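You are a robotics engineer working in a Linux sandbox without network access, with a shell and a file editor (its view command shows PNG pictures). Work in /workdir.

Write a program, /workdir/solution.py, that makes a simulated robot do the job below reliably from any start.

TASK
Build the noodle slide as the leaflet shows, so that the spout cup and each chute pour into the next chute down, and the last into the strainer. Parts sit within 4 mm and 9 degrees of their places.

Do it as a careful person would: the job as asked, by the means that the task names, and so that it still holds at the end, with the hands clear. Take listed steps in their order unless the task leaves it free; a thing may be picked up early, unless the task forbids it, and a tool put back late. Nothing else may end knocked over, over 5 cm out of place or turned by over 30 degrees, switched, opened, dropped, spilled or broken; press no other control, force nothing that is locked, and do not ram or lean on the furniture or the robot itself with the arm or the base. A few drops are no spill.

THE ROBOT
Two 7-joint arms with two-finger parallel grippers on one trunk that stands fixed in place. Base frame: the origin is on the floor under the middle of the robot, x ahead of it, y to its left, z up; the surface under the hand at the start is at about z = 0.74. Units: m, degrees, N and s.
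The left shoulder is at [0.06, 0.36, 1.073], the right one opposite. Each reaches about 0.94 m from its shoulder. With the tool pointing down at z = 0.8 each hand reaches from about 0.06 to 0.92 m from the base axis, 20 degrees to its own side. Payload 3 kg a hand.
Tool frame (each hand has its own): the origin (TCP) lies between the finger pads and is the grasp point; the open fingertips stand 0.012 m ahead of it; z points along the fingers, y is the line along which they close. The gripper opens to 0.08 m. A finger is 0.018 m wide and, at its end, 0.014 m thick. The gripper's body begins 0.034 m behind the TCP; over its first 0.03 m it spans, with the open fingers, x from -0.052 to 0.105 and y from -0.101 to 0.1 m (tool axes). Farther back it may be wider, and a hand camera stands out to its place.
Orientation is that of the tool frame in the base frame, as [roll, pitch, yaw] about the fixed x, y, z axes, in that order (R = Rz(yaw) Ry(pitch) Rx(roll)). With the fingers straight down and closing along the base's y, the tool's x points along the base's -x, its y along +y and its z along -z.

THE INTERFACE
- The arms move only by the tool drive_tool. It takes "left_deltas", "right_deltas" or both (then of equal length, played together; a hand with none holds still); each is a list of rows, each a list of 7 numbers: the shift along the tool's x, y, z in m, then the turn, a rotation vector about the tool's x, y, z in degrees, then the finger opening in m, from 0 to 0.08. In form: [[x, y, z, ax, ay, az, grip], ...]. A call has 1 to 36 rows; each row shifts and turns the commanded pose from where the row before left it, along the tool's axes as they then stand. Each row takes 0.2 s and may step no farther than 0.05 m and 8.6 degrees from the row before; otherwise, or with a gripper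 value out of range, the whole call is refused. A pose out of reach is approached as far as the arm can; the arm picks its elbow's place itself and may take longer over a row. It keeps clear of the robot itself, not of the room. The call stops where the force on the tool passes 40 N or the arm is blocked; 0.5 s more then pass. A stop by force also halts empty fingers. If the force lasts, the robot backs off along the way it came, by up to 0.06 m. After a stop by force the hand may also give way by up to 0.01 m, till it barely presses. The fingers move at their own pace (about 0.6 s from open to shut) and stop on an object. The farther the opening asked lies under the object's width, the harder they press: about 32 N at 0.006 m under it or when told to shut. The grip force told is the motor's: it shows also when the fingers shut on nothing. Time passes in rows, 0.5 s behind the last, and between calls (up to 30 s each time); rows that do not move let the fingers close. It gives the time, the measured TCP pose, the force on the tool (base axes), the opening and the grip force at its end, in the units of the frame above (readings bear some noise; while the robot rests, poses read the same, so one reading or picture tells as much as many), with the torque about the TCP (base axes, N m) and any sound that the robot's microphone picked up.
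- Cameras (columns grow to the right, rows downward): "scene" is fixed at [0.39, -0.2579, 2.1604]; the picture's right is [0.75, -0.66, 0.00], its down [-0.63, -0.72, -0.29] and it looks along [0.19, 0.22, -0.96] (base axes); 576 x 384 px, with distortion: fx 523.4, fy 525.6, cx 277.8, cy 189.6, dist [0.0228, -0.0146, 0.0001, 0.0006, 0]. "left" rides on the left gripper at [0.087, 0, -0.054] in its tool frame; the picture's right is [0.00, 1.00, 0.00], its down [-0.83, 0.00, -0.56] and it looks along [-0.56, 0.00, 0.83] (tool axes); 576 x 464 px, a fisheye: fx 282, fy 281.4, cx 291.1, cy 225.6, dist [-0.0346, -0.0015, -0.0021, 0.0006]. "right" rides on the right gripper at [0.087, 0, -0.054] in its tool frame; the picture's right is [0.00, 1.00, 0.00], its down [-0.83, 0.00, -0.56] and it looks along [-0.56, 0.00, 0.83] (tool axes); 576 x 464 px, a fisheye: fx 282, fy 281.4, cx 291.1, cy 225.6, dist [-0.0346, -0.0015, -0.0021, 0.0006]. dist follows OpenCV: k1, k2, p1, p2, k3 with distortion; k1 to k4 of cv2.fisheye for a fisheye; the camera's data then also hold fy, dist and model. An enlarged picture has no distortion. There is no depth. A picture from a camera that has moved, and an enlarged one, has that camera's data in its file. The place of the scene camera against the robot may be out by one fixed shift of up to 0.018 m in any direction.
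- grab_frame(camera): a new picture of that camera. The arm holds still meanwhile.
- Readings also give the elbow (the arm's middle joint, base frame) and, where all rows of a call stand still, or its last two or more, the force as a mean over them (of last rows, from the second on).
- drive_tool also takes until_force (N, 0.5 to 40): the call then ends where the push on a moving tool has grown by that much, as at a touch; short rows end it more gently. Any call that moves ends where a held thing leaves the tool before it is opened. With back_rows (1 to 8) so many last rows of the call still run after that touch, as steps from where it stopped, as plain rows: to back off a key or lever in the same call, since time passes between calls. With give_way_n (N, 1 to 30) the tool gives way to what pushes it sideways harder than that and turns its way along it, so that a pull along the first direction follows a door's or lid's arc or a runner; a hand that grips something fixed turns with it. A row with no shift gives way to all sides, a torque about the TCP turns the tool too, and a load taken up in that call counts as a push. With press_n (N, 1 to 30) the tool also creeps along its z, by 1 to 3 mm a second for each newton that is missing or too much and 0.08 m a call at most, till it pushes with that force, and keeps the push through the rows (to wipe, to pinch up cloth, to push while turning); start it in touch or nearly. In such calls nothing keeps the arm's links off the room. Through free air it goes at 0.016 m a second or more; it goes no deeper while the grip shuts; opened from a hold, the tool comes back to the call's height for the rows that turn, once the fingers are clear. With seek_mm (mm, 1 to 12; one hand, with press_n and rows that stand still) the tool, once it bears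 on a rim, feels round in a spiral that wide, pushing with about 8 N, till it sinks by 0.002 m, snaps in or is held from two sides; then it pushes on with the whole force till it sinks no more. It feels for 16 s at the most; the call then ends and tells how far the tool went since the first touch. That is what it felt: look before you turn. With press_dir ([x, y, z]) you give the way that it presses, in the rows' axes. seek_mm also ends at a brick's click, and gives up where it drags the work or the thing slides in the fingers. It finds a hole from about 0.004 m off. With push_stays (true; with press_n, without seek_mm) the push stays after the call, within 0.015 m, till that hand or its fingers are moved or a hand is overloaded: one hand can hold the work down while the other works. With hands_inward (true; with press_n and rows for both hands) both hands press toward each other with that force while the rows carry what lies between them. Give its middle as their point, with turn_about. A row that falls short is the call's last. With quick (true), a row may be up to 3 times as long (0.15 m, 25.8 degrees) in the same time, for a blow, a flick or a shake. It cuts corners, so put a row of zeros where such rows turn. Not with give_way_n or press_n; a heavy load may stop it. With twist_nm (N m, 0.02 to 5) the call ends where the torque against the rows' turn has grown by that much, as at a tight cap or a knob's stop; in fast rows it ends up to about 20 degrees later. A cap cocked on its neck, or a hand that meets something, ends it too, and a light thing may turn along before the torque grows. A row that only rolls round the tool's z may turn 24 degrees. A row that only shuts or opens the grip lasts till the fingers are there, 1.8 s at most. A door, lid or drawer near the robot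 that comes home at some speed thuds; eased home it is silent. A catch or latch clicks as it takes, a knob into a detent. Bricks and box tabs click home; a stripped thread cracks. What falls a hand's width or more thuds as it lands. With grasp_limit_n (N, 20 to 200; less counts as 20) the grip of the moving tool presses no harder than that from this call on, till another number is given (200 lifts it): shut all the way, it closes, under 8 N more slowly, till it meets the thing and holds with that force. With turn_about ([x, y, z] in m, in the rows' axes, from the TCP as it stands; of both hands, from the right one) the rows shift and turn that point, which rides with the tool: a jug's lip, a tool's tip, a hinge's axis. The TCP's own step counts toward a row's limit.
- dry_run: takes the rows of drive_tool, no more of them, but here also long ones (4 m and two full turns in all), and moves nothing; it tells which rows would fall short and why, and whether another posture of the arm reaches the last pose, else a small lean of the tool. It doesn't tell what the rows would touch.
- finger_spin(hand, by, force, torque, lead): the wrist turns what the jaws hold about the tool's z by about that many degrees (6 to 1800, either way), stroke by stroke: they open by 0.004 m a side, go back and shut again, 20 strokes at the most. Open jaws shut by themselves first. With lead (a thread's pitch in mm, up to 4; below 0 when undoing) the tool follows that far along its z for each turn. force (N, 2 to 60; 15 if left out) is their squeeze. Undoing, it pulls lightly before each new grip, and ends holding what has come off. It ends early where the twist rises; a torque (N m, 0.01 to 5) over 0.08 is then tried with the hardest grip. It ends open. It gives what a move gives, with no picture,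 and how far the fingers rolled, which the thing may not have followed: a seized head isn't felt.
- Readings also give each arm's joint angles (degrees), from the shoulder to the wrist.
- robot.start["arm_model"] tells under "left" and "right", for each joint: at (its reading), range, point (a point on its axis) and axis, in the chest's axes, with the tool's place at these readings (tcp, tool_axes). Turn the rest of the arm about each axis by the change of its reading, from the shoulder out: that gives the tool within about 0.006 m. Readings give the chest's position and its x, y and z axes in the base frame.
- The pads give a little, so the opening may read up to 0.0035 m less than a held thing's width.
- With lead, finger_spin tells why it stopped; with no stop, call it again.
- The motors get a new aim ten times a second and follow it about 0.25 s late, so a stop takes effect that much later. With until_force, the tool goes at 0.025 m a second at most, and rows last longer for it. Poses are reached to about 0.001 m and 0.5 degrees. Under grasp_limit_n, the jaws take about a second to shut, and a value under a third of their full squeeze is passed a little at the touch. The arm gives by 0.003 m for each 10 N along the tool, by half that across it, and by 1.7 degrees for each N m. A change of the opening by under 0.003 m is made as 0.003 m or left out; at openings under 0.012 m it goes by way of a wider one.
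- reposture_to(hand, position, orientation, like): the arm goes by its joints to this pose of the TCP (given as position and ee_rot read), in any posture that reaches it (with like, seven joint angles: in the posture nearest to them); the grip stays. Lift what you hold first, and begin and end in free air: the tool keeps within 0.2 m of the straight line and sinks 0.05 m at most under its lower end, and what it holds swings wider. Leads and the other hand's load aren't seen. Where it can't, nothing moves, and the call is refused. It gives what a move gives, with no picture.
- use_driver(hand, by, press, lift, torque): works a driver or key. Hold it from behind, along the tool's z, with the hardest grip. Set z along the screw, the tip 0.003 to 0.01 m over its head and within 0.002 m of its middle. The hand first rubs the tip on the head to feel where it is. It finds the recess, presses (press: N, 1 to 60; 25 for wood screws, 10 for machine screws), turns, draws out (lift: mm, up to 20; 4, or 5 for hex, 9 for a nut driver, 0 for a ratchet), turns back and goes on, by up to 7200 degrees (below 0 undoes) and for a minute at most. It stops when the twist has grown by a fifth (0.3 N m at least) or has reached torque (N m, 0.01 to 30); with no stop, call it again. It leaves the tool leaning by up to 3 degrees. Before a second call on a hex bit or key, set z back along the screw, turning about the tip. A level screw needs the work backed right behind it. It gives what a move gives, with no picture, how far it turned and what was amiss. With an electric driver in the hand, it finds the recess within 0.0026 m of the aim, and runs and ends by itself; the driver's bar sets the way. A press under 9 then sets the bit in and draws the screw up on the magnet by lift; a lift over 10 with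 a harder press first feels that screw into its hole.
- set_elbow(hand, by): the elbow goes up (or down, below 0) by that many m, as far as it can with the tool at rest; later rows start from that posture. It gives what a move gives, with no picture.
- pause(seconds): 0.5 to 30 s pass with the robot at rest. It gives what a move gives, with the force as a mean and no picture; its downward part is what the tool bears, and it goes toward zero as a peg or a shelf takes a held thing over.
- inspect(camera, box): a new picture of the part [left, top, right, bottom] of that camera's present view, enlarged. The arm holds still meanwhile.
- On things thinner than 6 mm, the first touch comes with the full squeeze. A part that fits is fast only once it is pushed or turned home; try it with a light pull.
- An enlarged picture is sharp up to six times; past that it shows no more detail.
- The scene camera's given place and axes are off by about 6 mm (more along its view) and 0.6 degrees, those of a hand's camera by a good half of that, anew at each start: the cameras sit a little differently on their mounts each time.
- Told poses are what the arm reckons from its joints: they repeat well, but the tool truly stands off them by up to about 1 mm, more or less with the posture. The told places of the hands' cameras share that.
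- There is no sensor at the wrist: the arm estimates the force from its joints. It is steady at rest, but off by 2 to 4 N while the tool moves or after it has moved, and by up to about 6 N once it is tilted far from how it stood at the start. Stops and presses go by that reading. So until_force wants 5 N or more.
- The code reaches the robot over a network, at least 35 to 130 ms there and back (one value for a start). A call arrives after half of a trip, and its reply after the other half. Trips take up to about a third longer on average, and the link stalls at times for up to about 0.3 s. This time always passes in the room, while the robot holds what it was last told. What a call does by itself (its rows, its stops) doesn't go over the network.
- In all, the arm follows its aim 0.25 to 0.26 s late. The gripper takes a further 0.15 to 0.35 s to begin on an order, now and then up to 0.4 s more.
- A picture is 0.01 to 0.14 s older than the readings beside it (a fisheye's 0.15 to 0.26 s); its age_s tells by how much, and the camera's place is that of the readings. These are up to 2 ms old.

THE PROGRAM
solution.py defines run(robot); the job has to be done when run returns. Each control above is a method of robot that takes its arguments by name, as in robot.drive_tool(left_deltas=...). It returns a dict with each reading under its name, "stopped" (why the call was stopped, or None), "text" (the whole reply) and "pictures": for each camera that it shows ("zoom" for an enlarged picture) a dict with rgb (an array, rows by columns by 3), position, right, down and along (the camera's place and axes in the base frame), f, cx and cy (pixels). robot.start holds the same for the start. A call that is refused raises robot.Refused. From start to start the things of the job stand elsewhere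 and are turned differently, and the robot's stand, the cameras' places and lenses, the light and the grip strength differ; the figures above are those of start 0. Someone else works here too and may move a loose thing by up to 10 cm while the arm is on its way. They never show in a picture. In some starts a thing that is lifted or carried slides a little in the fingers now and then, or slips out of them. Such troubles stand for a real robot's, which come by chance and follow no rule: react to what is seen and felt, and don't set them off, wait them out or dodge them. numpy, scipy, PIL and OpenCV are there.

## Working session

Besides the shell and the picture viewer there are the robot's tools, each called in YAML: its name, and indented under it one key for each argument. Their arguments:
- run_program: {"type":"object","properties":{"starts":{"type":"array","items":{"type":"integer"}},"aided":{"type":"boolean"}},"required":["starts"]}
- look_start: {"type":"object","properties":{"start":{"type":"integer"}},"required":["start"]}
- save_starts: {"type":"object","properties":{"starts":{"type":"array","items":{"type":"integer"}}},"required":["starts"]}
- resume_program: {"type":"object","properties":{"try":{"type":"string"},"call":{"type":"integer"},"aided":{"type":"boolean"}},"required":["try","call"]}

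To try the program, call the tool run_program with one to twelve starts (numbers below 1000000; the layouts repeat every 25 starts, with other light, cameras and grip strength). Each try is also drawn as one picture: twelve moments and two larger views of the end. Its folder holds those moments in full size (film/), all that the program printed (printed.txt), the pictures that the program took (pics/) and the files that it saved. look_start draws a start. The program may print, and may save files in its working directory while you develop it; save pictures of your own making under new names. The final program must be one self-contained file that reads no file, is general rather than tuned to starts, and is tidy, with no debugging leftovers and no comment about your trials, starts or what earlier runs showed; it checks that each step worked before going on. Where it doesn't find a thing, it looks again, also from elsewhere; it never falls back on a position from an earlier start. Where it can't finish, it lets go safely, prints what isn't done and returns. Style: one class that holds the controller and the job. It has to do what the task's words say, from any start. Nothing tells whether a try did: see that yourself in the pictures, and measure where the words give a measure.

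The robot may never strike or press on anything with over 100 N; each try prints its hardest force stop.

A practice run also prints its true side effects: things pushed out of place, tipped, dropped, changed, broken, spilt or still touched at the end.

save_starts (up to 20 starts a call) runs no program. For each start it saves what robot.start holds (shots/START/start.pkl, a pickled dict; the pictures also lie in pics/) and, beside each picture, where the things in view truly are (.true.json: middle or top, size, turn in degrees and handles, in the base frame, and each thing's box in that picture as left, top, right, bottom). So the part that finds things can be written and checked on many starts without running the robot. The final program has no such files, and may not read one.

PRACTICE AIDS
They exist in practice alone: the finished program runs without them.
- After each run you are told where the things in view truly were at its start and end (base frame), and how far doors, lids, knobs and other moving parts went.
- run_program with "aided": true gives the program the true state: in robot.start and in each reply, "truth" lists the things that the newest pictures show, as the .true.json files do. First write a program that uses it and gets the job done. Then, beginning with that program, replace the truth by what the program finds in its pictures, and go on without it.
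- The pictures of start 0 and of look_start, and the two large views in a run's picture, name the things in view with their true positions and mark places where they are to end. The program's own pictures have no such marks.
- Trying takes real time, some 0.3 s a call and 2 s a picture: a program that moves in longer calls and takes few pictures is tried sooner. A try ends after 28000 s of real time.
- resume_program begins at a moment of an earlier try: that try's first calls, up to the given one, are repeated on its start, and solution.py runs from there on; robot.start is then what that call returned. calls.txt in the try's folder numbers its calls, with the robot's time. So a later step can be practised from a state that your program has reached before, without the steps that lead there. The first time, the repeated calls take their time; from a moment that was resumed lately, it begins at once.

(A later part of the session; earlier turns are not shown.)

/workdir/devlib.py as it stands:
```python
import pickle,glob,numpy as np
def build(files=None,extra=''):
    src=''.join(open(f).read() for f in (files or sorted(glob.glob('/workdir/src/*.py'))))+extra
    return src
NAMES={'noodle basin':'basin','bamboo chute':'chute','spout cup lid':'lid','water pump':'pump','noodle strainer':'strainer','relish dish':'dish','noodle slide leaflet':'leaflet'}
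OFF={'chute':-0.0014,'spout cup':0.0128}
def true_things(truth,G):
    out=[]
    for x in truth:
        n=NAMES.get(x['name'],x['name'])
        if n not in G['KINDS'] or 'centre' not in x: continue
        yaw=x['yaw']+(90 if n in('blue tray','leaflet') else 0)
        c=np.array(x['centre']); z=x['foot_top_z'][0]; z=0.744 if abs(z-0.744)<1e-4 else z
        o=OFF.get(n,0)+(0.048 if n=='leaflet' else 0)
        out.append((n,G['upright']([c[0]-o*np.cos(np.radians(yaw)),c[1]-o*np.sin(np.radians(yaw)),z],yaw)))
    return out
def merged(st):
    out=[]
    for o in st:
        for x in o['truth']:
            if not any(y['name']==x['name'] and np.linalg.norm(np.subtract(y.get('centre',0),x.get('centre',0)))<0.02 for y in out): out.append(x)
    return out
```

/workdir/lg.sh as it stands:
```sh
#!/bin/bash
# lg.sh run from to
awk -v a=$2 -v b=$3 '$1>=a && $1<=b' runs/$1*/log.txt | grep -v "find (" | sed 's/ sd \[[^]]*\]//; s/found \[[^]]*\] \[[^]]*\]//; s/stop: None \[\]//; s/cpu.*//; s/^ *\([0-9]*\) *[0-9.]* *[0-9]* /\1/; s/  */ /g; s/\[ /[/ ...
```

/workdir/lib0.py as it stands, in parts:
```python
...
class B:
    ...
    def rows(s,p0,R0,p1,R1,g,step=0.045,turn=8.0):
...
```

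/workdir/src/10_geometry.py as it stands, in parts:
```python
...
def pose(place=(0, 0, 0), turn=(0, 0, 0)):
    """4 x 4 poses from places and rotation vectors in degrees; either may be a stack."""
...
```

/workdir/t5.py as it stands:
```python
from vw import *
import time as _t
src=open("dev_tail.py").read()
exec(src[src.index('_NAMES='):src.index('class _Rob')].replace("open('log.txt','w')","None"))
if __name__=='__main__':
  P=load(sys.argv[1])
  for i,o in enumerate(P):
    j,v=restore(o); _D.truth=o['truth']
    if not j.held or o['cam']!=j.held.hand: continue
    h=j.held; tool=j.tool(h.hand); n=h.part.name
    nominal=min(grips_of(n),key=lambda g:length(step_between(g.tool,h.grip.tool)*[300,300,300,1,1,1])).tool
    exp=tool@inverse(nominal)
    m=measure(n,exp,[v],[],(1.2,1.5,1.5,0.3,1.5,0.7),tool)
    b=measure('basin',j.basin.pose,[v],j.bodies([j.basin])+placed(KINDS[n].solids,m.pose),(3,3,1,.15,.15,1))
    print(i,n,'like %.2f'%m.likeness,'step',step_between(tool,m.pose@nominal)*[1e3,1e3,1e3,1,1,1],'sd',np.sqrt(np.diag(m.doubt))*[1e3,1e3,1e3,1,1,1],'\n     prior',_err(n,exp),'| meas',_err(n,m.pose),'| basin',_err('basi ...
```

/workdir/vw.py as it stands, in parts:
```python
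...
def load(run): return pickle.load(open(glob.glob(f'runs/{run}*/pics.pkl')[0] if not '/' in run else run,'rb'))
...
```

run_program:
  starts: [6,11,3,15,17,20,22,4]
  aided: true

```text
start 6: the program ran to its end; ended at 417 s after 191 calls; force stops 0; side effects: none; picture: runs/023_start6/film.png
truly, at the start (base frame, m): noodle basin middle [0.791, -0.022, 0.756], turned -167.0 degrees; shortest pillar middle [0.793, 0.407, 0.769], turned 0.0 degrees; short pillar middle [0.737, 0.407, 0.793], turned 0.0 degrees; tall pillar middle [0.681, 0.407, 0.818], turned 0.0 degrees; tallest pillar middle [0.625, 0.407, 0.836], turned 0.0 degrees; bamboo chute middle [0.708, 0.186, 0.77], turned 0.0 degrees; bamboo chute middle [0.707, 0.262, 0.77], turned 0.0 degrees; bamboo chute middle [0.707, 0.338, 0.77], turned 0.0 degrees; spout cup middle [0.934, -0.348, 0.771], turned 84.0 degrees; spout cup lid middle [0.73, -0.44, 0.756], turned -179.0 degrees; water pump middle [0.939, -0.443, 0.768], turned 55.0 degrees; noodle strainer middle [0.762, -0.36, 0.764], turned -98.0 degrees; relish dish middle [0.646, -0.307, 0.757], turned 10.0 degrees; relish dish middle [0.607, -0.447, 0.757], turned -59.0 degrees; cream tray middle [0.709, 0.292, 0.747], turned 0.0 degrees; tea towel middle [0.946, 0.333, 0.757], its own corners [[0.984, 0.461, 0.741], [0.956, 0.367, 0.741], [0.836, 0.24, 0.741], [1.049, 0.277, 0.741]], 30% lying open
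truly, at the end (base frame, m): noodle basin middle [0.706, -0.062, 0.756], turned 104.0 degrees; shortest pillar middle [0.77, -0.007, 0.777], turned -166.0 degrees; short pillar middle [0.678, 0.024, 0.801], turned -166.0 degrees; tall pillar middle [0.641, -0.073, 0.826], turned -166.0 degrees; tallest pillar middle [0.667, -0.179, 0.844], turned 104.0 degrees; bamboo chute middle [0.77, -0.006, 0.813], turned -77.0 degrees; bamboo chute middle [0.676, 0.023, 0.862], turned 14.0 degrees; bamboo chute middle [0.642, -0.074, 0.911], turned 104.0 degrees; spout cup middle [0.664, -0.167, 0.953], turned 105.0 degrees; spout cup lid middle [0.666, -0.179, 0.989], turned -77.0 degrees; water pump middle [0.729, -0.169, 0.779], turned 101.0 degrees; noodle strainer middle [0.783, -0.103, 0.766], turned -73.0 degrees; relish dish middle [0.704, -0.035, 0.777], turned 119.0 degrees; relish dish middle [0.704, -0.101, 0.777], turned 48.0 degrees
The noodle slide is built.
VERDICT ok

start 11: the program ran to its end; ended at 359 s after 160 calls; force stops 0; side effects: none; picture: runs/023_start11/film.png
truly, at the start (base frame, m): noodle basin middle [0.785, -0.08, 0.756], turned -90.0 degrees; shortest pillar middle [0.798, 0.36, 0.769], turned -3.0 degrees; short pillar middle [0.742, 0.363, 0.793], turned -3.0 degrees; tall pillar middle [0.686, 0.366, 0.818], turned -3.0 degrees; tallest pillar middle [0.63, 0.37, 0.836], turned -3.0 degrees; bamboo chute middle [0.665, 0.147, 0.77], turned -5.0 degrees; bamboo chute middle [0.704, 0.22, 0.77], turned -3.0 degrees; bamboo chute middle [0.708, 0.296, 0.77], turned -3.0 degrees; spout cup middle [0.932, -0.296, 0.771], turned 64.0 degrees; spout cup lid middle [0.74, -0.425, 0.756], turned 180.0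 degrees; water pump middle [0.923, -0.463, 0.768], turned 128.0 degrees; noodle strainer middle [0.761, -0.313, 0.764], turned 35.0 degrees; relish dish middle [0.652, -0.356, 0.757], turned 52.0 degrees; relish dish middle [0.636, -0.453, 0.757], turned -117.0 degrees; cream tray middle [0.707, 0.25, 0.747], turned -3.0 degrees; blue tray middle [0.745, -0.37, 0.747], turned -90.0 degrees
truly, at the end (base frame, m): noodle basin middle [0.679, -0.081, 0.756], turned -90.0 degrees; shortest pillar middle [0.605, -0.12, 0.777], turned -90.0 degrees; short pillar middle [0.687, -0.172, 0.801], turned -180.0 degrees; tall pillar middle [0.745, -0.086, 0.826], turned -180.0 degrees; tallest pillar middle [0.63, 0.37, 0.836], turned -3.0 degrees; bamboo chute middle [0.689, -0.172, 0.862], turned -180.0 degrees; bamboo chute middle [0.605, -0.121, 0.813], turned 90.0 degrees; bamboo chute middle [0.679, 0.205, 0.77], turned 2.0 degrees; spout cup middle [0.932, -0.296, 0.771], turned 64.0 degrees; spout cup lid middle [0.74, -0.425, 0.756], turned 180.0 degrees; water pump middle [0.683, 0.029, 0.78], turned -180.0 degrees; noodle strainer middle [0.615, -0.024, 0.766], turned -56.0 degrees; relish dish middle [0.691, -0.043, 0.777], turned -48.0 degrees; relish dish middle [0.675, -0.108, 0.777], turned 173.0 degrees
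Trouble: the grip has to be planned anew.
Trouble: the chute isn't where it was.
Trouble: the left hand has no free way.
Trouble: the left hand has no free way.
Trouble: the left hand has no free way.
Trouble: the left hand has no free way.
Trouble: the left hand has no free way.
Trouble: the left hand has no free way.
Trouble: the left hand has no free way.
Trouble: the left hand has no free way.
Trouble: the left hand has no free way.
Trouble: the left hand has no free way.
Trouble: the left hand has no free way.
Trouble: the left hand has no free way.
Trouble: the left hand has no free way.
Trouble: the left hand has no free way.
Trouble: the left hand has no free way.
Trouble: the left hand has no free way.
Trouble: the left hand has no free way.
Trouble: the left hand has no free way.
Not done: chute, tallest pillar, spout cup, lid
VERDICT ['chute 114mm -90/0', 'tallest pillar 365mm -3/0', 'spout cup 420mm 154/0']

start 3: the program ran to its end; ended at 403 s after 196 calls; force stops 0; side effects: none; picture: runs/023_start3/film.png
truly, at the start (base frame, m): noodle basin middle [0.827, -0.001, 0.756], turned -10.0 degrees; shortest pillar middle [0.789, 0.465, 0.769], turned 0.0 degrees; short pillar middle [0.733, 0.465, 0.793], turned 0.0 degrees; tall pillar middle [0.677, 0.465, 0.818], turned 0.0 degrees; tallest pillar middle [0.621, 0.465, 0.836], turned 0.0 degrees; bamboo chute middle [0.703, 0.244, 0.77], turned 0.0 degrees; bamboo chute middle [0.703, 0.32, 0.77], turned 0.0 degrees; bamboo chute middle [0.703, 0.396, 0.77], turned 0.0 degrees; spout cup middle [0.853, -0.244, 0.775], turned 54.0 degrees; spout cup lid middle [0.736, -0.323, 0.756], turned 177.0 degrees; water pump middle [0.811, -0.351, 0.771], turned 150.0 degrees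; noodle strainer middle [0.745, -0.246, 0.764], turned 79.0 degrees; relish dish middle [0.654, -0.237, 0.757], turned 122.0 degrees; relish dish middle [0.655, -0.313, 0.757], turned 107.0 degrees; cream tray middle [0.705, 0.35, 0.747], turned 0.0 degrees; blue tray middle [0.744, -0.268, 0.747], turned -93.0 degrees
truly, at the end (base frame, m): noodle basin middle [0.74, 0.036, 0.756], turned 20.0 degrees; shortest pillar middle [0.801, -0.022, 0.777], turned -71.0 degrees; short pillar middle [0.821, 0.075, 0.801], turned -160.0 degrees; tall pillar middle [0.722, 0.1, 0.826], turned 21.0 degrees; tallest pillar middle [0.618, 0.063, 0.844], turned 20.0 degrees; bamboo chute middle [0.821, 0.076, 0.862], turned -70.0 degrees; bamboo chute middle [0.803, -0.021, 0.813], turned -161.0 degrees; bamboo chute middle [0.721, 0.1, 0.911], turned 20.0 degrees; spout cup middle [0.63, 0.068, 0.953], turned 23.0 degrees; spout cup lid middle [0.619, 0.063, 0.989], turned -144.0 degrees; water pump middle [0.635, 0.003, 0.779], turned 19.0 degrees; noodle strainer middle [0.708, -0.044, 0.766], turned 98.0 degrees; relish dish middle [0.7, 0.034, 0.777], turned 156.0 degrees; relish dish middle [0.765, 0.042, 0.777], turned 8.0 degrees
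The noodle slide is built.
VERDICT ok

start 15: the program ran to its end; ended at 401 s after 185 calls; force stops 0; side effects: none; picture: runs/023_start15/film.png
truly, at the start (base frame, m): noodle basin middle [0.78, 0.041, 0.756], turned -171.0 degrees; shortest pillar middle [0.723, 0.485, 0.769], turned 1.0 degrees; short pillar middle [0.667, 0.484, 0.793], turned 1.0 degrees; tall pillar middle [0.611, 0.483, 0.818], turned 1.0 degrees; tallest pillar middle [0.555, 0.481, 0.836], turned 1.0 degrees; bamboo chute middle [0.589, 0.274, 0.77], turned -1.0 degrees; bamboo chute middle [0.641, 0.338, 0.77], turned 1.0 degrees; bamboo chute middle [0.583, 0.4, 0.77], turned -178.0 degrees; spout cup middle [0.881, -0.233, 0.771], turned 85.0 degrees; spout cup lid middle [0.619, -0.355, 0.756], turned 165.0 degrees; water pump middle [0.807, -0.347, 0.771], turned 35.0 degrees; noodle strainer middle [0.725, -0.246, 0.764], turned -160.0 degrees; relish dish middle [0.59, -0.204, 0.757], turned 28.0 degrees; relish dish middle [0.606, -0.283, 0.757], turned 90.0 degrees; blue tray middle [0.686, -0.281, 0.747], turned -85.0 degrees; cream tray middle [0.642, 0.368, 0.747], turned 1.0 degrees
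truly, at the end (base frame, m): noodle basin middle [0.67, 0.002, 0.756], turned -171.0 degrees; shortest pillar middle [0.621, 0.069, 0.777], turned -81.0 degrees; short pillar middle [0.583, -0.021, 0.801], turned -171.0 degrees; tall pillar middle [0.676, -0.064, 0.826], turned -171.0 degrees; tallest pillar middle [0.784, -0.047, 0.844], turned -171.0 degrees; bamboo chute middle [0.583, -0.022, 0.862], turned 100.0 degrees; bamboo chute middle [0.62, 0.069, 0.813], turned 9.0 degrees; bamboo chute middle [0.677, -0.065, 0.911], turned -171.0 degrees; spout cup middle [0.771, -0.049, 0.953], turned -173.0 degrees; spout cup lid middle [0.783, -0.047, 0.989], turned 8.0 degrees; water pump middle [0.78, 0.015, 0.779], turned -80.0 degrees; noodle strainer middle [0.718, 0.073, 0.766], turned 158.0 degrees; relish dish middle [0.643, 0.001, 0.777], turned -45.0 degrees; relish dish middle [0.71, -0.004, 0.777], turned -87.0 degrees; cream tray middle [0.642, 0.368, 0.747], turned 1.0 degrees
The noodle slide is built.
VERDICT ok

start 17: the program ran to its end; ended at 387 s after 198 calls; force stops 0; side effects: none; picture: runs/023_start17/film.png
truly, at the start (base frame, m): noodle basin middle [0.778, 0.029, 0.756], turned -99.0 degrees; shortest pillar middle [0.745, 0.48, 0.769], turned -2.0 degrees; short pillar middle [0.689, 0.482, 0.793], turned -2.0 degrees; tall pillar middle [0.633, 0.484, 0.818], turned -2.0 degrees; tallest pillar middle [0.577, 0.487, 0.836], turned -2.0 degrees; bamboo chute middle [0.611, 0.273, 0.77], turned -1.0 degrees; bamboo chute middle [0.653, 0.338, 0.77], turned -2.0 degrees; bamboo chute middle [0.623, 0.413, 0.77], turned -10.0 degrees; spout cup middle [0.889, -0.229, 0.771], turned -90.0 degrees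; spout cup lid middle [0.687, -0.329, 0.756], turned 179.0 degrees; water pump middle [0.805, -0.353, 0.771], turned -122.0 degrees; noodle strainer middle [0.727, -0.201, 0.764], turned 64.0 degrees; relish dish middle [0.581, -0.191, 0.757], turned -61.0 degrees; relish dish middle [0.592, -0.317, 0.757], turned 179.0 degrees; blue tray middle [0.693, -0.274, 0.747], turned -91.0 degrees; cream tray middle [0.656, 0.368, 0.747], turned -2.0 degrees
truly, at the end (base frame, m): noodle basin middle [0.651, 0.009, 0.756], turned -98.0 degrees; shortest pillar middle [0.571, -0.018, 0.777], turned -98.0 degrees; short pillar middle [0.646, -0.081, 0.801], turned -99.0 degrees; tall pillar middle [0.716, -0.006, 0.826], turned -99.0 degrees; tallest pillar middle [0.732, 0.103, 0.844], turned -9.0 degrees; bamboo chute middle [0.571, -0.019, 0.813], turned 82.0 degrees; bamboo chute middle [0.648, -0.082, 0.862], turned 172.0 degrees; bamboo chute middle [0.716, -0.005, 0.911], turned -98.0 degrees; spout cup middle [0.73, 0.09, 0.953], turned -99.0 degrees; spout cup lid middle [0.732, 0.103, 0.989], turned -91.0 degrees; water pump middle [0.671, 0.117, 0.779], turned -100.0 degrees; noodle strainer middle [0.596, 0.076, 0.766], turned 74.0 degrees; relish dish middle [0.643, -0.017, 0.777], turned 39.0 degrees; relish dish middle [0.669, 0.044, 0.777], turned 147.0 degrees; cream tray middle [0.656, 0.368, 0.747], turned -2.0 degrees
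The noodle slide is built.
VERDICT ok

start 20: the program ran to its end; ended at 448 s after 213 calls; force stops 0; side effects: none; picture: runs/023_start20/film.png
truly, at the start (base frame, m): noodle basin middle [0.792, -0.067, 0.756], turned -94.0 degrees; shortest pillar middle [0.784, 0.38, 0.769], turned 2.0 degrees; short pillar middle [0.728, 0.378, 0.793], turned 2.0 degrees; tall pillar middle [0.673, 0.376, 0.818], turned 2.0 degrees; tallest pillar middle [0.617, 0.373, 0.836], turned 2.0 degrees; bamboo chute middle [0.707, 0.156, 0.77], turned 2.0 degrees; bamboo chute middle [0.651, 0.226, 0.77], turned -170.0 degrees; bamboo chute middle [0.711, 0.319, 0.77], turned 175.0 degrees; spout cup middle [0.925, -0.288, 0.771], turned -24.0 degrees; spout cup lid middle [0.74, -0.425, 0.756], turned 180.0 degrees; water pump middle [0.815, -0.419, 0.771], turned -61.0 degrees; noodle strainer middle [0.797, -0.302, 0.764], turned 70.0 degrees; relish dish middle [0.651, -0.37, 0.757], turned -35.0 degrees; relish dish middle [0.623, -0.452, 0.757], turned -97.0 degrees; cream tray middle [0.705, 0.262, 0.747], turned 2.0 degrees; blue tray middle [0.745, -0.37, 0.747], turned -90.0 degrees
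truly, at the end (base frame, m): noodle basin middle [0.688, -0.065, 0.756], turned -94.0 degrees; shortest pillar middle [0.611, -0.098, 0.777], turned -94.0 degrees; short pillar middle [0.69, -0.155, 0.801], turned 177.0 degrees; tall pillar middle [0.754, -0.075, 0.826], turned 176.0 degrees; tallest pillar middle [0.761, 0.036, 0.844], turned 177.0 degrees; bamboo chute middle [0.611, -0.099, 0.813], turned 86.0 degrees; bamboo chute middle [0.692, -0.156, 0.862], turned 177.0 degrees; bamboo chute middle [0.754, -0.073, 0.911], turned -94.0 degrees; spout cup middle [0.761, 0.023, 0.953], turned -91.0 degrees; spout cup lid middle [0.761, 0.037, 0.989], turned 25.0 degrees; water pump middle [0.7, 0.044, 0.779], turned -4.0 degrees; noodle strainer middle [0.629, -0.003, 0.766], turned -33.0 degrees; relish dish middle [0.682, -0.091, 0.777], turned -112.0 degrees; relish dish middle [0.703, -0.028, 0.777], turned -112.0 degrees
Trouble: the basin isn't where it was.
Trouble: the grip has to be planned anew.
The noodle slide is built.
VERDICT ok

start 22: the program ran to its end; ended at 491 s after 239 calls; force stops 0; side effects: none; picture: runs/023_start22/film.png
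truly, at the start (base frame, m): noodle basin middle [0.757, -0.119, 0.756], turned -91.0 degrees; shortest pillar middle [0.732, 0.322, 0.769], turned 1.0 degrees; short pillar middle [0.676, 0.321, 0.793], turned 1.0 degrees; tall pillar middle [0.62, 0.32, 0.818], turned 1.0 degrees; tallest pillar middle [0.564, 0.318, 0.836], turned 1.0 degrees; bamboo chute middle [0.652, 0.099, 0.77], turned 1.0 degrees; bamboo chute middle [0.65, 0.175, 0.77], turned 1.0 degrees; bamboo chute middle [0.67, 0.24, 0.77], turned -179.0 degrees; spout cup middle [0.817, -0.349, 0.775], turned -41.0 degrees; spout cup lid middle [0.698, -0.443, 0.756], turned -93.0 degrees; water pump middle [0.819, -0.453, 0.771], turned 19.0 degrees; noodle strainer middle [0.71, -0.372, 0.764], turned 176.0 degrees; relish dish middle [0.619, -0.32, 0.757], turned 121.0 degrees; relish dish middle [0.582, -0.485, 0.757], turned -76.0 degrees; blue tray middle [0.712, -0.417, 0.747], turned -94.0 degrees; cream tray middle [0.651, 0.205, 0.747], turned 1.0 degrees
truly, at the end (base frame, m): noodle basin middle [0.634, -0.118, 0.756], turned -91.0 degrees; shortest pillar middle [0.559, -0.155, 0.777], turned -1.0 degrees; short pillar middle [0.641, -0.207, 0.801], turned 89.0 degrees; tall pillar middle [0.7, -0.124, 0.826], turned 179.0 degrees; tallest pillar middle [0.702, -0.013, 0.844], turned -91.0 degrees; bamboo chute middle [0.559, -0.157, 0.813], turned 89.0 degrees; bamboo chute middle [0.643, -0.208, 0.862], turned 179.0 degrees; bamboo chute middle [0.7, -0.122, 0.911], turned -91.0 degrees; spout cup middle [0.701, -0.026, 0.953], turned -91.0 degrees; spout cup lid middle [0.701, -0.012, 0.989], turned -166.0 degrees; water pump middle [0.64, -0.008, 0.779], turned 87.0 degrees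; noodle strainer middle [0.572, -0.058, 0.766], turned -44.0 degrees; relish dish middle [0.629, -0.144, 0.777], turned 79.0 degrees; relish dish middle [0.647, -0.079, 0.777], turned -62.0 degrees
Trouble: the left hand was stopped: stopped in row 14 (left hand): the arm was blocked (forearm on something outside); the commanded pose is now the measured one.
Trouble: the left hand was stopped: stopped in row 2 (left hand): the arm was blocked (forearm on something outside); the commanded pose is now the measured one.
Trouble: the left hand was stopped: stopped in row 2 (left hand): the arm was blocked (forearm on something outside); the commanded pose is now the measured one.
Trouble: the left hand was stopped: stopped in row 2 (left hand): the arm was blocked; the commanded pose is now the measured one.
Trouble: the left hand was stopped: stopped in row 10 (left hand): the arm was blocked; the commanded pose is now the measured one.
Trouble: the left hand was stopped: stopped in row 2 (left hand): the arm was blocked (forearm on something outside); the commanded pose is now the measured one.
Trouble: the chute didn't sink into its place.
The noodle slide is built.
VERDICT ok

start 4: the program ran to its end; ended at 404 s after 202 calls; force stops 0; side effects: none; picture: runs/023_start4/film.png
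truly, at the start (base frame, m): noodle basin middle [0.741, -0.075, 0.756], turned -87.0 degrees; shortest pillar middle [0.739, 0.365, 0.769], turned 0.0 degrees; short pillar middle [0.683, 0.365, 0.793], turned 0.0 degrees; tall pillar middle [0.627, 0.365, 0.818], turned 0.0 degrees; tallest pillar middle [0.571, 0.365, 0.836], turned 0.0 degrees; bamboo chute middle [0.653, 0.144, 0.77], turned 0.0 degrees; bamboo chute middle [0.653, 0.22, 0.77], turned 0.0 degrees; bamboo chute middle [0.653, 0.296, 0.77], turned 0.0 degrees; spout cup middle [0.798, -0.324, 0.775], turned 167.0 degrees; spout cup lid middle [0.661, -0.446, 0.756], turned -96.0 degrees; water pump middle [0.769, -0.454, 0.771], turned 103.0 degrees; noodle strainer middle [0.673, -0.288, 0.764], turned 113.0 degrees; relish dish middle [0.595, -0.325, 0.757], turned 180.0 degrees; relish dish middle [0.595, -0.415, 0.757], turned 180.0 degrees; cream tray middle [0.655, 0.25, 0.747], turned 0.0 degrees; blue tray middle [0.695, -0.37, 0.747], turned -90.0 degrees
truly, at the end (base frame, m): noodle basin middle [0.642, -0.075, 0.756], turned -87.0 degrees; shortest pillar middle [0.57, -0.117, 0.777], turned -87.0 degrees; short pillar middle [0.655, -0.165, 0.801], turned -177.0 degrees; tall pillar middle [0.708, -0.077, 0.826], turned -177.0 degrees; tallest pillar middle [0.703, 0.033, 0.844], turned 3.0 degrees; bamboo chute middle [0.57, -0.118, 0.813], turned 93.0 degrees; bamboo chute middle [0.657, -0.165, 0.862], turned -177.0 degrees; bamboo chute middle [0.708, -0.075, 0.911], turned -88.0 degrees; spout cup middle [0.704, 0.021, 0.953], turned -88.0 degrees; spout cup lid middle [0.703, 0.034, 0.989], turned 17.0 degrees; water pump middle [0.641, 0.034, 0.779], turned -177.0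 degrees; noodle strainer middle [0.576, -0.022, 0.766], turned 141.0 degrees; relish dish middle [0.639, -0.101, 0.777], turned 119.0 degrees; relish dish middle [0.652, -0.037, 0.777], turned -146.0 degrees
The noodle slide is built.
VERDICT ok
```

```bash
cd /workdir && ./lg.sh 023_start11 138 165 230 | grep -v "press_n" | head -40; echo; grep -n "blocked\|RAISES\|!!" runs/023_start22/log.txt | cut -c1-330; echo; grep -B6 -A3 "basin isn" runs/023_start20/log.txt | cut -c1-220 | head -24
```

```text
140 PIC 37 left
140 exam tall pillar like 0.50 share 1.00 step [0.5 0.3 -0. -0. -0. -2.8] err [0.2 0.1 0.4] yaw 0.9 lean 0.0/0
141 drive left 4 {'uf': 7} [685.7 365.8 893.8] F [-1.2 -0.3 1.] w 0.03 
143 fetch w 11.0 err [0.7 -0.1 0.] yaw 0.8 lean 0.1/0 
143 plan tall pillar left final=True effort 0.1 tilt -20 open 30/12 along -0 
145 PIC 38 left
145 fit1 tall pillar like 0.43 share 0.52 step [0.2 -0.5 -0.4 -0.3 -0.6 -0.2] err [-0.1 -0.3 0.9] yaw -0.2 lean 0.6/0
145 fit1 basin like 0.29 share 0.34 step [0.1 -0.4 0. -0. 0. 0.2] err [-0.1 -0.9 0.] yaw 0.1 lean 0.0/0
147 drive left 1 {'uf': 6} [744.1 -86.7 902.9] F [-1.4 1.9 6.2] w 0.011 
147 lower twist 0 gap 1.1 err [-0.2 -0.7 -0.] yaw 0.1 lean 0.0/0 
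149 PIC 39 left
149 fit1 tall pillar like 0.50 share 1.00 step [1.5 0. 0.2 0.1 -0.4 0.1] err [-0.7 -0.7 0.2] yaw -0.0 lean 0.4/0
149 deliver ==== open 4 
149 plan chute left final=False effort 5.4 tilt -10 open 64/46 along 0 
150 !!MOVED bamboo chute [-29. -91. 0.] to [0.679, 0.205, 0.77] yaw -3.0 2.0 tilt 0 foot 0.744 [('right', [0.3997, -0.379, 1.1003]), ('left', [0.7102, 0.2965, 0.8369])]
151 PIC 40 left
151 exam chute like 0.01 share 1.00 step [1.6 1.7 0.1 -0. 0. 4.7] err [31. 92.7 -0.5] yaw -0.1 lean 0.0/0
151 fetch RAISES ("the chute isn't where it was")
153 PIC 41 left
155 PIC 42 left
155 fit2 chute like 0.02 share 0.98 step [-5.1 2.8 3.6 -3.8 5.9 1.4] err [27. 95.8 3.] yaw -3.6 lean 7.0/0
155 look_for chute 
155 plan chute left final=True effort 4.3 tilt -30 open 64/46 along 0 
156 drive left 2 {'uf': 8} [760.9 309.7 1029.8] F [-1.9 0.6 0.6] w 0.0638 
156 fetch RAISES ('the left hand has no free way')
156 plan chute left final=True effort 3.8 tilt -30 open 64/46 along 0 
157 drive left 2 {'uf': 8} [760.9 309.5 1079.6] F [-1.7 1. -0.2] w 0.0638 
157 fetch RAISES ('the left hand has no free way')
157 plan chute left final=True effort 4.9 tilt -30 open 64/46 along -15 
158 drive left 2 {'uf': 8} [760.8 309.7 1129.8] F [-1.1 -0.9 0.2] w 0.0638 
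158 fetch RAISES ('the left hand has no free way')
158 plan chute left final=True effort 5.5 tilt -30 open 64/46 along 0 
158 fetch RAISES ('the left hand has no free way')
158 plan chute left final=True effort 5.4 tilt -30 open 64/46 along 0 
158 fetch RAISES ('the left hand has no free way')
158 plan chute left final=True effort 4.9 tilt -30 open 64/46 along -15 
158 fetch RAISES ('the left hand has no free way')
158 plan chute left final=True effort 5.0 tilt -30 open 64/46 along 0 
158 fetch RAISES ('the left hand has no free way')
158 plan chute left final=True effort 4.2 tilt -30 open 64/46 along 0 

31:  23   70.3   183    !!MOVED noodle basin [-123.    1.    0.] to [0.634, -0.118, 0.756] yaw -91.0 -91.0 tilt 0 foot 0.74 [('right', [0.4005, -0.3797, 1.1]), ('left', [0.5259, -0.1165, 0.7735])]
65:  55  121.5   304   !!MOVED water pump [ 0.  0. -5.] to [0.64, -0.008, 0.78] yaw 85.0 87.0 tilt 0 foot 0.752 [('right', [0.6406, -0.0083, 0.8472]), ('left', [0.4037, 0.3813, 1.0993])]
147: 119  241.6   578   !!SLID short pillar [-2.1  0.1  1.8] tilt 0 z 0.8
158: 126  257.2   612   drive left 20 {} [ 449.   254.6 1053.9] F [0.3 1.6 1.4] w 0.0302 stop: stopped in row 14 (left hand): the arm was blocked (forearm on something outside); the commanded pose is now the measured one [] 
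160: 127  259.8   616  fetch RAISES RuntimeError('the left hand was stopped: stopped in row 14 (left hand): the arm was blocked (forearm on something outside); the commanded pose is now the measured one')
162: 128  265.7   626   drive left 8 {} [ 447.2  256.  1103. ] F [1.7 1.1 0. ] w 0.0302 stop: stopped in row 2 (left hand): the arm was blocked (forearm on something outside); the commanded pose is now the measured one [] 
163: 128  265.7   626  fetch RAISES RuntimeError('the left hand was stopped: stopped in row 2 (left hand): the arm was blocked (forearm on something outside); the commanded pose is now the measured one')
165: 129  272.0   638   drive left 8 {} [ 444.8  259.9 1100.4] F [0.6 2.1 0.8] w 0.0302 stop: stopped in row 2 (left hand): the arm was blocked (forearm on something outside); the commanded pose is now the measured one [] 
166: 129  272.0   638  fetch RAISES RuntimeError('the left hand was stopped: stopped in row 2 (left hand): the arm was blocked (forearm on something outside); the commanded pose is now the measured one')
168: 130  277.9   649   drive left 8 {} [ 441.4  270.8 1098. ] F [2.1 1.7 0.7] w 0.0302 stop: stopped in row 2 (left hand): the arm was blocked; the commanded pose is now the measured one [] 
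170: 131  280.5   652  fetch RAISES RuntimeError('the left hand was stopped: stopped in row 2 (left hand): the arm was blocked; the commanded pose is now the measured one')
183: 142  303.6   698   drive left 14 {} [ 434.3  333.9 1051.4] F [0.7 0.4 0.1] w 0.0638 stop: stopped in row 10 (left hand): the arm was blocked; the commanded pose is now the measured one [] 
185: 143  306.2   702  fetch RAISES RuntimeError('the left hand was stopped: stopped in row 10 (left hand): the arm was blocked; the commanded pose is now the measured one')
187: 144  308.3   705   drive left 6 {} [ 426.9  345.8 1099.5] F [-0.5  2.7  1. ] w 0.0638 stop: stopped in row 2 (left hand): the arm was blocked (forearm on something outside); the commanded pose is now the measured one [] 
189: 145  310.8   708  fetch RAISES RuntimeError('the left hand was stopped: stopped in row 2 (left hand): the arm was blocked (forearm on something outside); the commanded pose is now the measured one')
196: 152  329.8   735   !!SLID bamboo chute [2.6 0.4 0. ] tilt 1 z 0.886
234: 182  378.5   835   lower RAISES RuntimeError("the chute didn't sink into its place")
235: 182  378.5   835  deliver RAISES RuntimeError("the chute didn't sink into its place")

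  18   35.0   110   find ('dish', ([0.652, -0.37, 0.744], 'err [ 0.6 -0.3 -0.1] yaw 0.0 lean 0.0/0')) cpu 0.5
  18   35.0   111   find ('shortest pillar', ([0.784, 0.38, 0.745], 'err [-0.2 -0.1  0.7] yaw 11.0 lean 0.0/0')) cpu 0.8
  18   35.0   111  survey  cpu 24.5
  19   60.5   142    !!MOVED noodle basin [ 83. -18.   0.] to [0.875, -0.085, 0.756] yaw -94.0 -94.0 tilt 0 foot 0.74 [('right', [0.3998, -0.3795, 1.0998]), ('left', [0.683, -0.0598, 0.8229])]
  20   60.5   144    PIC 8 left
  20   60.5   144      exam basin like 0.04 share 0.84 step [-8.5 -5.9 -0.6 -0.  -0.   6. ] err [-88.5  26.5  -0.6] yaw 6.1 lean 0.0/0
  20   60.5   144   slide_basin RAISES RuntimeError("the basin isn't where it was")
  20   60.5   144  draw_basin_near RAISES RuntimeError("the basin isn't where it was")
  22   65.1   154    PIC 9 left
  24   68.8   162    PIC 10 left
  24   68.8   162    find ('basin', ([0.876, -0.085, 0.74], 'err [ 0.5  0.1 -0.2] yaw 0.4 lean 0.0/0')) cpu 0.6
```

```bash
cd /workdir && sed -n 150,190p runs/023_start22/log.txt | cut -c1-260; grep -n "set_elbow" runs/023_*/log.txt | cut -c1-120 | head; grep -c DJ runs/023_*/log.txt; sed -n 124,128p runs/023_start22/calls.txt | cut -c1-400
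```

```text
 120  241.6   580     fit1 basin like 0.28 share 0.06 step [-1.7 -0.4  0.2  0.  -0.   0.1] err [0.6 1.3 0.2] yaw 0.2 lean 0.0/0
 122  244.6   586    drive left 1 {'until_force': 6} [ 641.6 -206.7  856.5] F [0.8 1.  1.9] w 0.0112 stop: force [] 
 123  246.0   590    drive left 4 {'press_n': 7} [ 641.5 -206.4  856.5] F [0.1 0.7 6.7] w 0.0112 stop: None [] 
 123  246.0   590   lower twist 0 gap 3.2 err [0.4 0.3 0.2] yaw 0.2 lean 0.0/0 cpu 0.0
 125  248.0   596   PIC 32 left
 125  248.0   596     fit1 short pillar like 0.44 share 1.00 step [ 2.1 -0.   0.2 -0.1 -0.4  0.2] err [0.6 0.3 0.2] yaw 0.3 lean 0.4/0
 125  248.0   596  deliver ==== open 6 cpu 0.8
 125  248.0   601   plan chute right final=True effort 7.1 tilt -40 open 64/46 along -45 cpu 4.8
 126  257.2   612   drive left 20 {} [ 449.   254.6 1053.9] F [0.3 1.6 1.4] w 0.0302 stop: stopped in row 14 (left hand): the arm was blocked (forearm on something outside); the commanded pose is now the measured one [] 
 127  259.8   616   drive left 2 {'until_force': 8} [ 448.1  254.9 1104.1] F [ 0.7  2.7 -1. ] w 0.0302 stop: None [] 
 127  259.8   616  fetch RAISES RuntimeError('the left hand was stopped: stopped in row 14 (left hand): the arm was blocked (forearm on something outside); the commanded pose is now the measured one')
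 127  259.8   621   plan chute right final=True effort 7.5 tilt -40 open 64/46 along -45 cpu 5.0
 128  265.7   626   drive left 8 {} [ 447.2  256.  1103. ] F [1.7 1.1 0. ] w 0.0302 stop: stopped in row 2 (left hand): the arm was blocked (forearm on something outside); the commanded pose is now the measured one [] 
 128  265.7   626  fetch RAISES RuntimeError('the left hand was stopped: stopped in row 2 (left hand): the arm was blocked (forearm on something outside); the commanded pose is now the measured one')
 128  265.7   631   plan chute right final=True effort 7.9 tilt -40 open 64/46 along -45 cpu 4.7
 129  272.0   638   drive left 8 {} [ 444.8  259.9 1100.4] F [0.6 2.1 0.8] w 0.0302 stop: stopped in row 2 (left hand): the arm was blocked (forearm on something outside); the commanded pose is now the measured one [] 
 129  272.0   638  fetch RAISES RuntimeError('the left hand was stopped: stopped in row 2 (left hand): the arm was blocked (forearm on something outside); the commanded pose is now the measured one')
 129  272.0   642   plan chute right final=True effort 8.1 tilt -40 open 64/46 along -45 cpu 4.2
 130  277.9   649   drive left 8 {} [ 441.4  270.8 1098. ] F [2.1 1.7 0.7] w 0.0302 stop: stopped in row 2 (left hand): the arm was blocked; the commanded pose is now the measured one [] 
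 131  280.5   652   drive left 2 {'until_force': 8} [ 441.   270.5 1148.2] F [ 0.5  3.  -1.6] w 0.0302 stop: None [] 
 131  280.5   652  fetch RAISES RuntimeError('the left hand was stopped: stopped in row 2 (left hand): the arm was blocked; the commanded pose is now the measured one')
 131  280.5   655   plan chute left final=False effort 9.6 tilt -30 open 64/46 along -45 cpu 2.8
 133  286.3   663   PIC 33 left
 133  286.3   663     exam chute like 0.28 share 0.75 step [-0.8 -0.4 -0.1 -0.   0.  -0.6] err [ 0.4 -0.2  0.1] yaw 0.2 lean 0.0/0
 134  289.5   668   drive left 4 {'until_force': 7} [607.1 174.2 796.2] F [0.5 1.8 1.1] w 0.0643 stop: None [] 
 136  292.3   675  fetch w 44.9 err [0.5 0.3 0.9] yaw 0.3 lean 0.1/1 cpu 3.0
 136  292.3   676   plan chute left final=False effort 8.6 tilt -30 open 64/46 along -45 cpu 1.3
 138  295.6   684   PIC 34 left
 138  295.6   684     fit1 chute like 0.33 share 0.37 step [-0.3  0.3 -0.2  0.1  0.5  0.3] err [0.6 0.4 1.6] yaw -0.1 lean 0.7/1
 140  298.0   690    drive left 1 {'until_force': 6} [569.6 163.3 796.2] F [-0.2  2.5  0.1] w 0.0448 stop: force [] 
 140  298.0   690   lower twist 0 gap 0.7 err [-0.2  0.4 -0.5] yaw -0.2 lean 0.1/0 cpu 0.0
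 141  299.9   693  deliver ==== open 6 cpu 1.6
 141  299.9   693   plan chute right final=True effort 0.3 tilt 0 open 64/46 along 0 cpu 0.3
 142  303.6   698   drive left 14 {} [ 434.3  333.9 1051.4] F [0.7 0.4 0.1] w 0.0638 stop: stopped in row 10 (left hand): the arm was blocked; the commanded pose is now the measured one [] 
 143  306.2   702   drive left 2 {'until_force': 8} [ 433.7  334.3 1101.9] F [0.2 0.7 0.3] w 0.0638 stop: None [] 
 143  306.2   702  fetch RAISES RuntimeError('the left hand was stopped: stopped in row 10 (left hand): the arm was blocked; the commanded pose is now the measured one')
 143  306.2   702   plan chute right final=True effort 1.6 tilt 0 open 64/46 along -15 cpu 0.3
 144  308.3   705   drive left 6 {} [ 426.9  345.8 1099.5] F [-0.5  2.7  1. ] w 0.0638 stop: stopped in row 2 (left hand): the arm was blocked (forearm on something outside); the commanded pose is now the measured one [] 
 145  310.8   708   drive left 2 {'until_force': 8} [ 426.2  345.6 1149.6] F [ 0.5  3.  -1.1] w 0.0638 stop: None [] 
 145  310.8   708  fetch RAISES RuntimeError('the left hand was stopped: stopped in row 2 (left hand): the arm was blocked (forearm on something outside); the commanded pose is now the measured one')
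 145  310.8   709   plan chute right final=True effort 1.0 tilt 0 open 64/46 along 0 cpu 0.3
runs/023_start11/log.txt:131: 104  214.5   505   set_elbow {'hand': 'left', 'by': 0.1} None
runs/023_start15/log.txt:140: 111  241.8   571   set_elbow {'hand': 'left', 'by': 0.1} None
runs/023_start17/log.txt:67:  56  123.5   302   set_elbow {'hand': 'right', 'by': 0.1} None
runs/023_start17/log.txt:124: 102  204.4   498   set_elbow {'hand': 'left', 'by': 0.1} None
runs/023_start20/log.txt:129: 109  232.0   520   set_elbow {'hand': 'left', 'by': 0.1} None
runs/023_start20/log.txt:139: 116  244.2   544   set_elbow {'hand': 'left', 'by': 0.1} None
runs/023_start20/log.txt:232: 189  396.0   845   set_elbow {'hand': 'right', 'by': 0.1} None
runs/023_start22/log.txt:126: 103  210.6   509   set_elbow {'hand': 'left', 'by': 0.1} None
runs/023_start22/log.txt:274: 210  440.0   960   set_elbow {'hand': 'right', 'by': 0.1} None
runs/023_start4/log.txt:41:  33   93.3   224   set_elbow {'hand': 'right', 'by': 0.1} None
runs/023_start11/log.txt:3
runs/023_start15/log.txt:0
runs/023_start17/log.txt:0
runs/023_start20/log.txt:0
runs/023_start22/log.txt:2
runs/023_start3/log.txt:0
runs/023_start4/log.txt:1
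runs/023_start6/log.txt:2
124 248.0 s drive_tool
125 248.0 s grab_frame
126 257.2 s drive_tool
127 259.8 s drive_tool
128 265.7 s drive_tool
```

View /workdir/runs/023_start22/film.png

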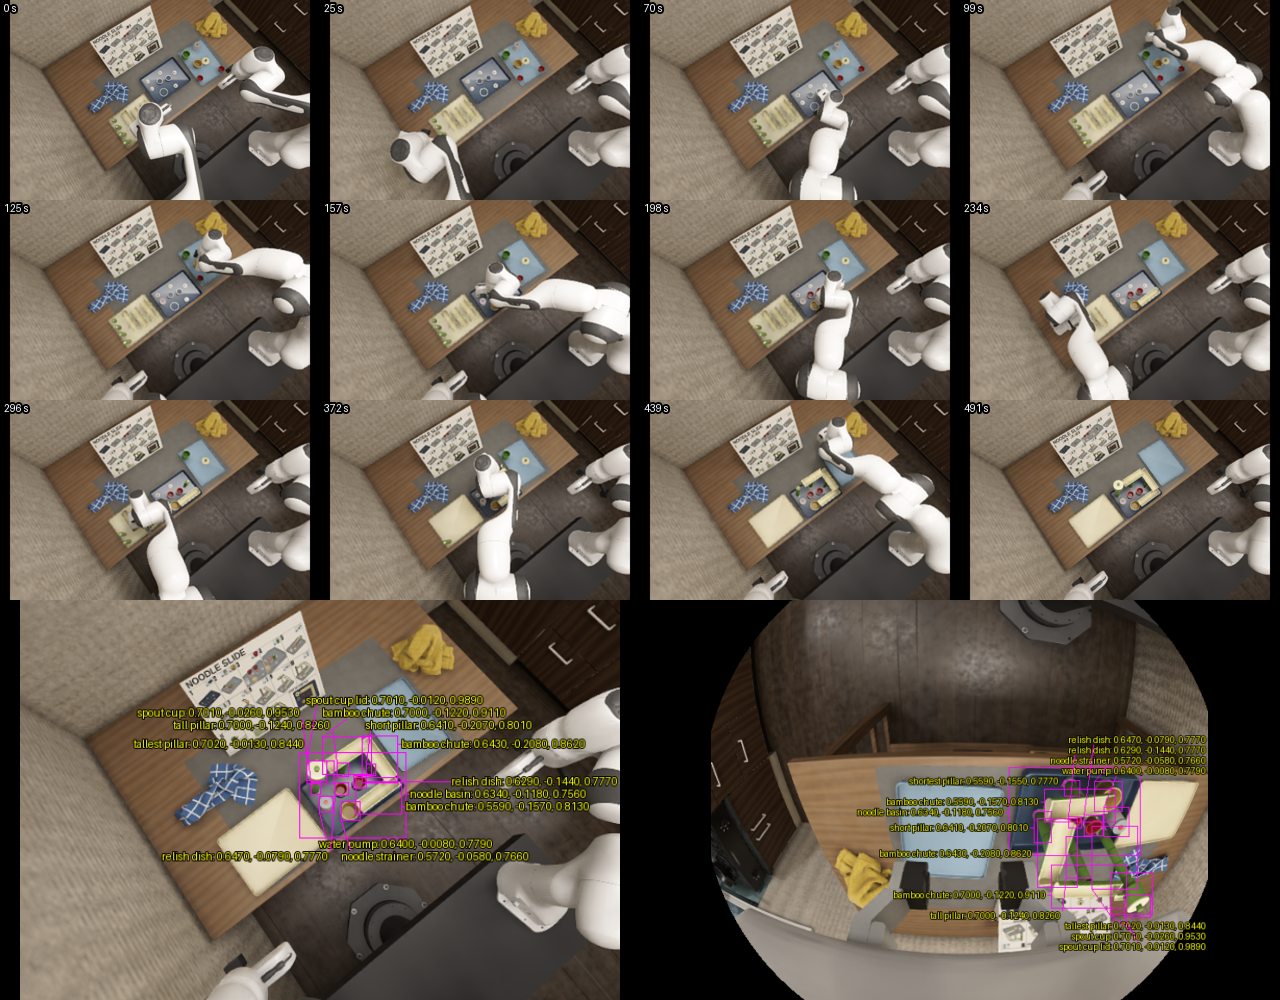

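```bash
cd /workdir && cat vw.py | head -30; cat > t22.py <<'E'
from t5 import *
import glob
for r in sorted(glob.glob('runs/023_start*')):
    P=load(r[5:]); rows=[]
    for i,o in enumerate(P):
        st=pickle.loads(o['state']); R=st['reading']
        rows.append((i,R['left_elbow'],R['left_position'],R['left_joint angles'],R['right_elbow']))
    ct=[t for t in st['things'] if t.name=='cream tray'][0]
    print(r,'tray y %.2f'%ct.pose[1,3],'max left elbow y',max(x[1][1] for x in rows),'min right elbow y',min(x[4][1] for x in rows))
    if r.endswith('22'):
        for x in rows[24:44]: print('   ',x[0],x[1],x[2],x[3])
E
python3 t22.py
```

```text
from devlib import *
import sys,time
exec(build())
np.set_printoptions(precision=2,suppress=True,linewidth=200)
def load(run): return pickle.load(open(glob.glob(f'runs/{run}*/pics.pkl')[0] if not '/' in run else run,'rb'))
def restore(o):
    j=NoodleSlide.__new__(NoodleSlide); vars(j).update(pickle.loads(o['state']))
    p=dict(o['pic']); p['rgb']=cv2.imdecode(p['rgb'],1)
    j.robot=Record(grab_frame=lambda camera:{'pictures':{camera:p},'stopped':None})
    v=j.look(o['cam']); v.rgb=p['rgb']
    return j,v
def overlay(img,v,name,at,S,col,others=[]):
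    d=exact_sketch(name,at,v,others)
    for c,r in zip(*project(v,d.points,at)): cv2.circle(img,(int((c+.5)*S*4),int((r+.5)*S*4)),3,col,-1,cv2.LINE_AA,2)
def draw(o,S=2,names=None,box=None):
    j,v=restore(o)
    img=cv2.resize(v.rgb[...,::-1].copy(),None,fx=S,fy=S,interpolation=cv2.INTER_CUBIC)
    for t in j.things:
        at=t.pose
        if j.held and t is j.held.part: at=j.tool(j.held.hand)@inverse(j.held.grip.tool)
        if names is None or t.name in names: overlay(img,v,t.name,at,S,(0,0,255) if j.held and t is j.held.part else (255,0,255),j.solids([t]))
    if box: img=img[box[1]*S:box[3]*S,box[0]*S:box[2]*S]
    cv2.putText(img,str(o['call']),(5,20),0,0.7,(0,255,255),2)
    return img
def sheet(imgs,cols):
    while len(imgs)%cols: imgs.append(imgs[0]*0)
    cv2.imwrite('v/a.png',np.vstack([np.hstack(imgs[i:i+cols]) for i in range(0,len(imgs),cols)]))
if __name__=='__main__':
    P=load(sys.argv[1]); idx=[int(i) for i in sys.argv[2].split()]
    S=int(sys.argv[3]); cols=int(sys.argv[4]); box=eval(sys.argv[5]) if len(sys.argv)>5 else None
runs/023_start11 tray y 0.25 max left elbow y 0.397 min right elbow y -0.5001
runs/023_start15 tray y 0.37 max left elbow y 0.4191 min right elbow y -0.4292
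runs/023_start17 tray y 0.37 max left elbow y 0.3909 min right elbow y -0.418
runs/023_start20 tray y 0.26 max left elbow y 0.396 min right elbow y -0.467
runs/023_start22 tray y 0.20 max left elbow y 0.428 min right elbow y -0.5579
    24 [0.3361, 0.3581, 1.2481] [0.7326, 0.3216, 0.8448] [-1.0, 43.1, 4.9, 87.1, -2.4, 59.9, 8.9]
    25 [0.29, 0.178, 1.217] [0.5575, -0.1543, 0.8527] [34.7, 49.5, 13.6, 76.2, -4.1, 62.4, 45.2]
    26 [0.2889, 0.1781, 1.2172] [0.5593, -0.1548, 0.8528] [34.8, 49.5, 13.3, 76.3, -3.8, 61.8, 45.5]
    27 [0.2968, 0.2788, 1.282] [0.654, 0.1003, 0.8353] [16.3, 35.7, 7.9, 104.4, -6.9, 40.4, -150.4]
    28 [0.2431, 0.157, 1.2511] [0.5599, -0.1551, 0.8786] [49.3, 42.3, -4.3, 84.9, 3.4, 52.8, -46.6]
    29 [0.2461, 0.1581, 1.251] [0.5595, -0.1558, 0.8783] [48.3, 42.4, -3.1, 84.7, 3.1, 53.0, -46.6]
    30 [0.358, 0.304, 1.195] [0.6756, 0.321, 0.8972] [17.0, 54.6, -24.1, 63.0, 18.3, 106.3, -4.1]
    31 [0.258, 0.1389, 1.21] [0.6394, -0.2073, 0.9044] [53.1, 51.2, -18.1, 74.7, 67.1, 45.7, 88.0]
    32 [0.261, 0.141, 1.2088] [0.6419, -0.2062, 0.9031] [52.0, 51.4, -16.8, 74.2, 65.9, 45.4, 88.5]
    33 [0.299, 0.2438, 1.2631] [0.6068, 0.174, 0.8445] [31.7, 40.4, -18.8, 93.9, 20.2, 78.2, 6.1]
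    34 [0.2761, 0.2319, 1.2819] [0.5706, 0.1628, 0.8471] [36.5, 36.0, -18.0, 100.8, 11.3, 75.4, -5.4]
    35 [-0.074, 0.428, 1.363] [0.4005, 0.3798, 1.0999] [17.2, -41.0, -17.7, 150.2, -12.4, 69.8, 7.8]
    36 [-0.074, 0.428, 1.363] [0.4006, 0.3797, 1.0999] [17.2, -41.0, -17.7, 150.2, -12.4, 69.8, 7.8]
    37 [-0.074, 0.428, 1.363] [0.4005, 0.3798, 1.0999] [17.2, -41.0, -17.7, 150.2, -12.4, 69.8, 7.8]
    38 [0.2519, 0.315, 1.333] [0.6203, 0.3197, 0.9441] [21.2, 23.0, -19.3, 105.3, 8.2, 73.3, -2.4]
    39 [0.293, 0.1932, 1.23] [0.702, -0.1245, 0.9517] [33.1, 46.9, 8.7, 70.7, -24.7, 49.2, -128.1]
    40 [0.2921, 0.1951, 1.233] [0.6989, -0.124, 0.9526] [32.7, 46.2, 9.3, 71.8, -25.3, 48.9, -128.0]
    41 [0.329, 0.349, 1.2579] [0.6687, 0.2403, 0.8389] [-2.1, 41.2, 14.7, 92.3, -6.2, 67.1, -164.9]
    42 [0.3091, 0.2128, 1.2241] [0.7004, -0.1245, 0.9817] [27.7, 48.0, 10.0, 63.8, 11.5, 58.0, -62.5]
    43 [-0.0761, 0.3869, 1.3689] [0.3986, 0.3789, 1.1008] [6.2, -39.5, -8.2, 150.2, -5.6, 69.5, 2.2]
runs/023_start3 tray y 0.35 max left elbow y 0.3889 min right elbow y -0.3831
runs/023_start4 tray y 0.25 max left elbow y 0.38 min right elbow y -0.54
runs/023_start6 tray y 0.29 max left elbow y 0.4341 min right elbow y -0.4159
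```

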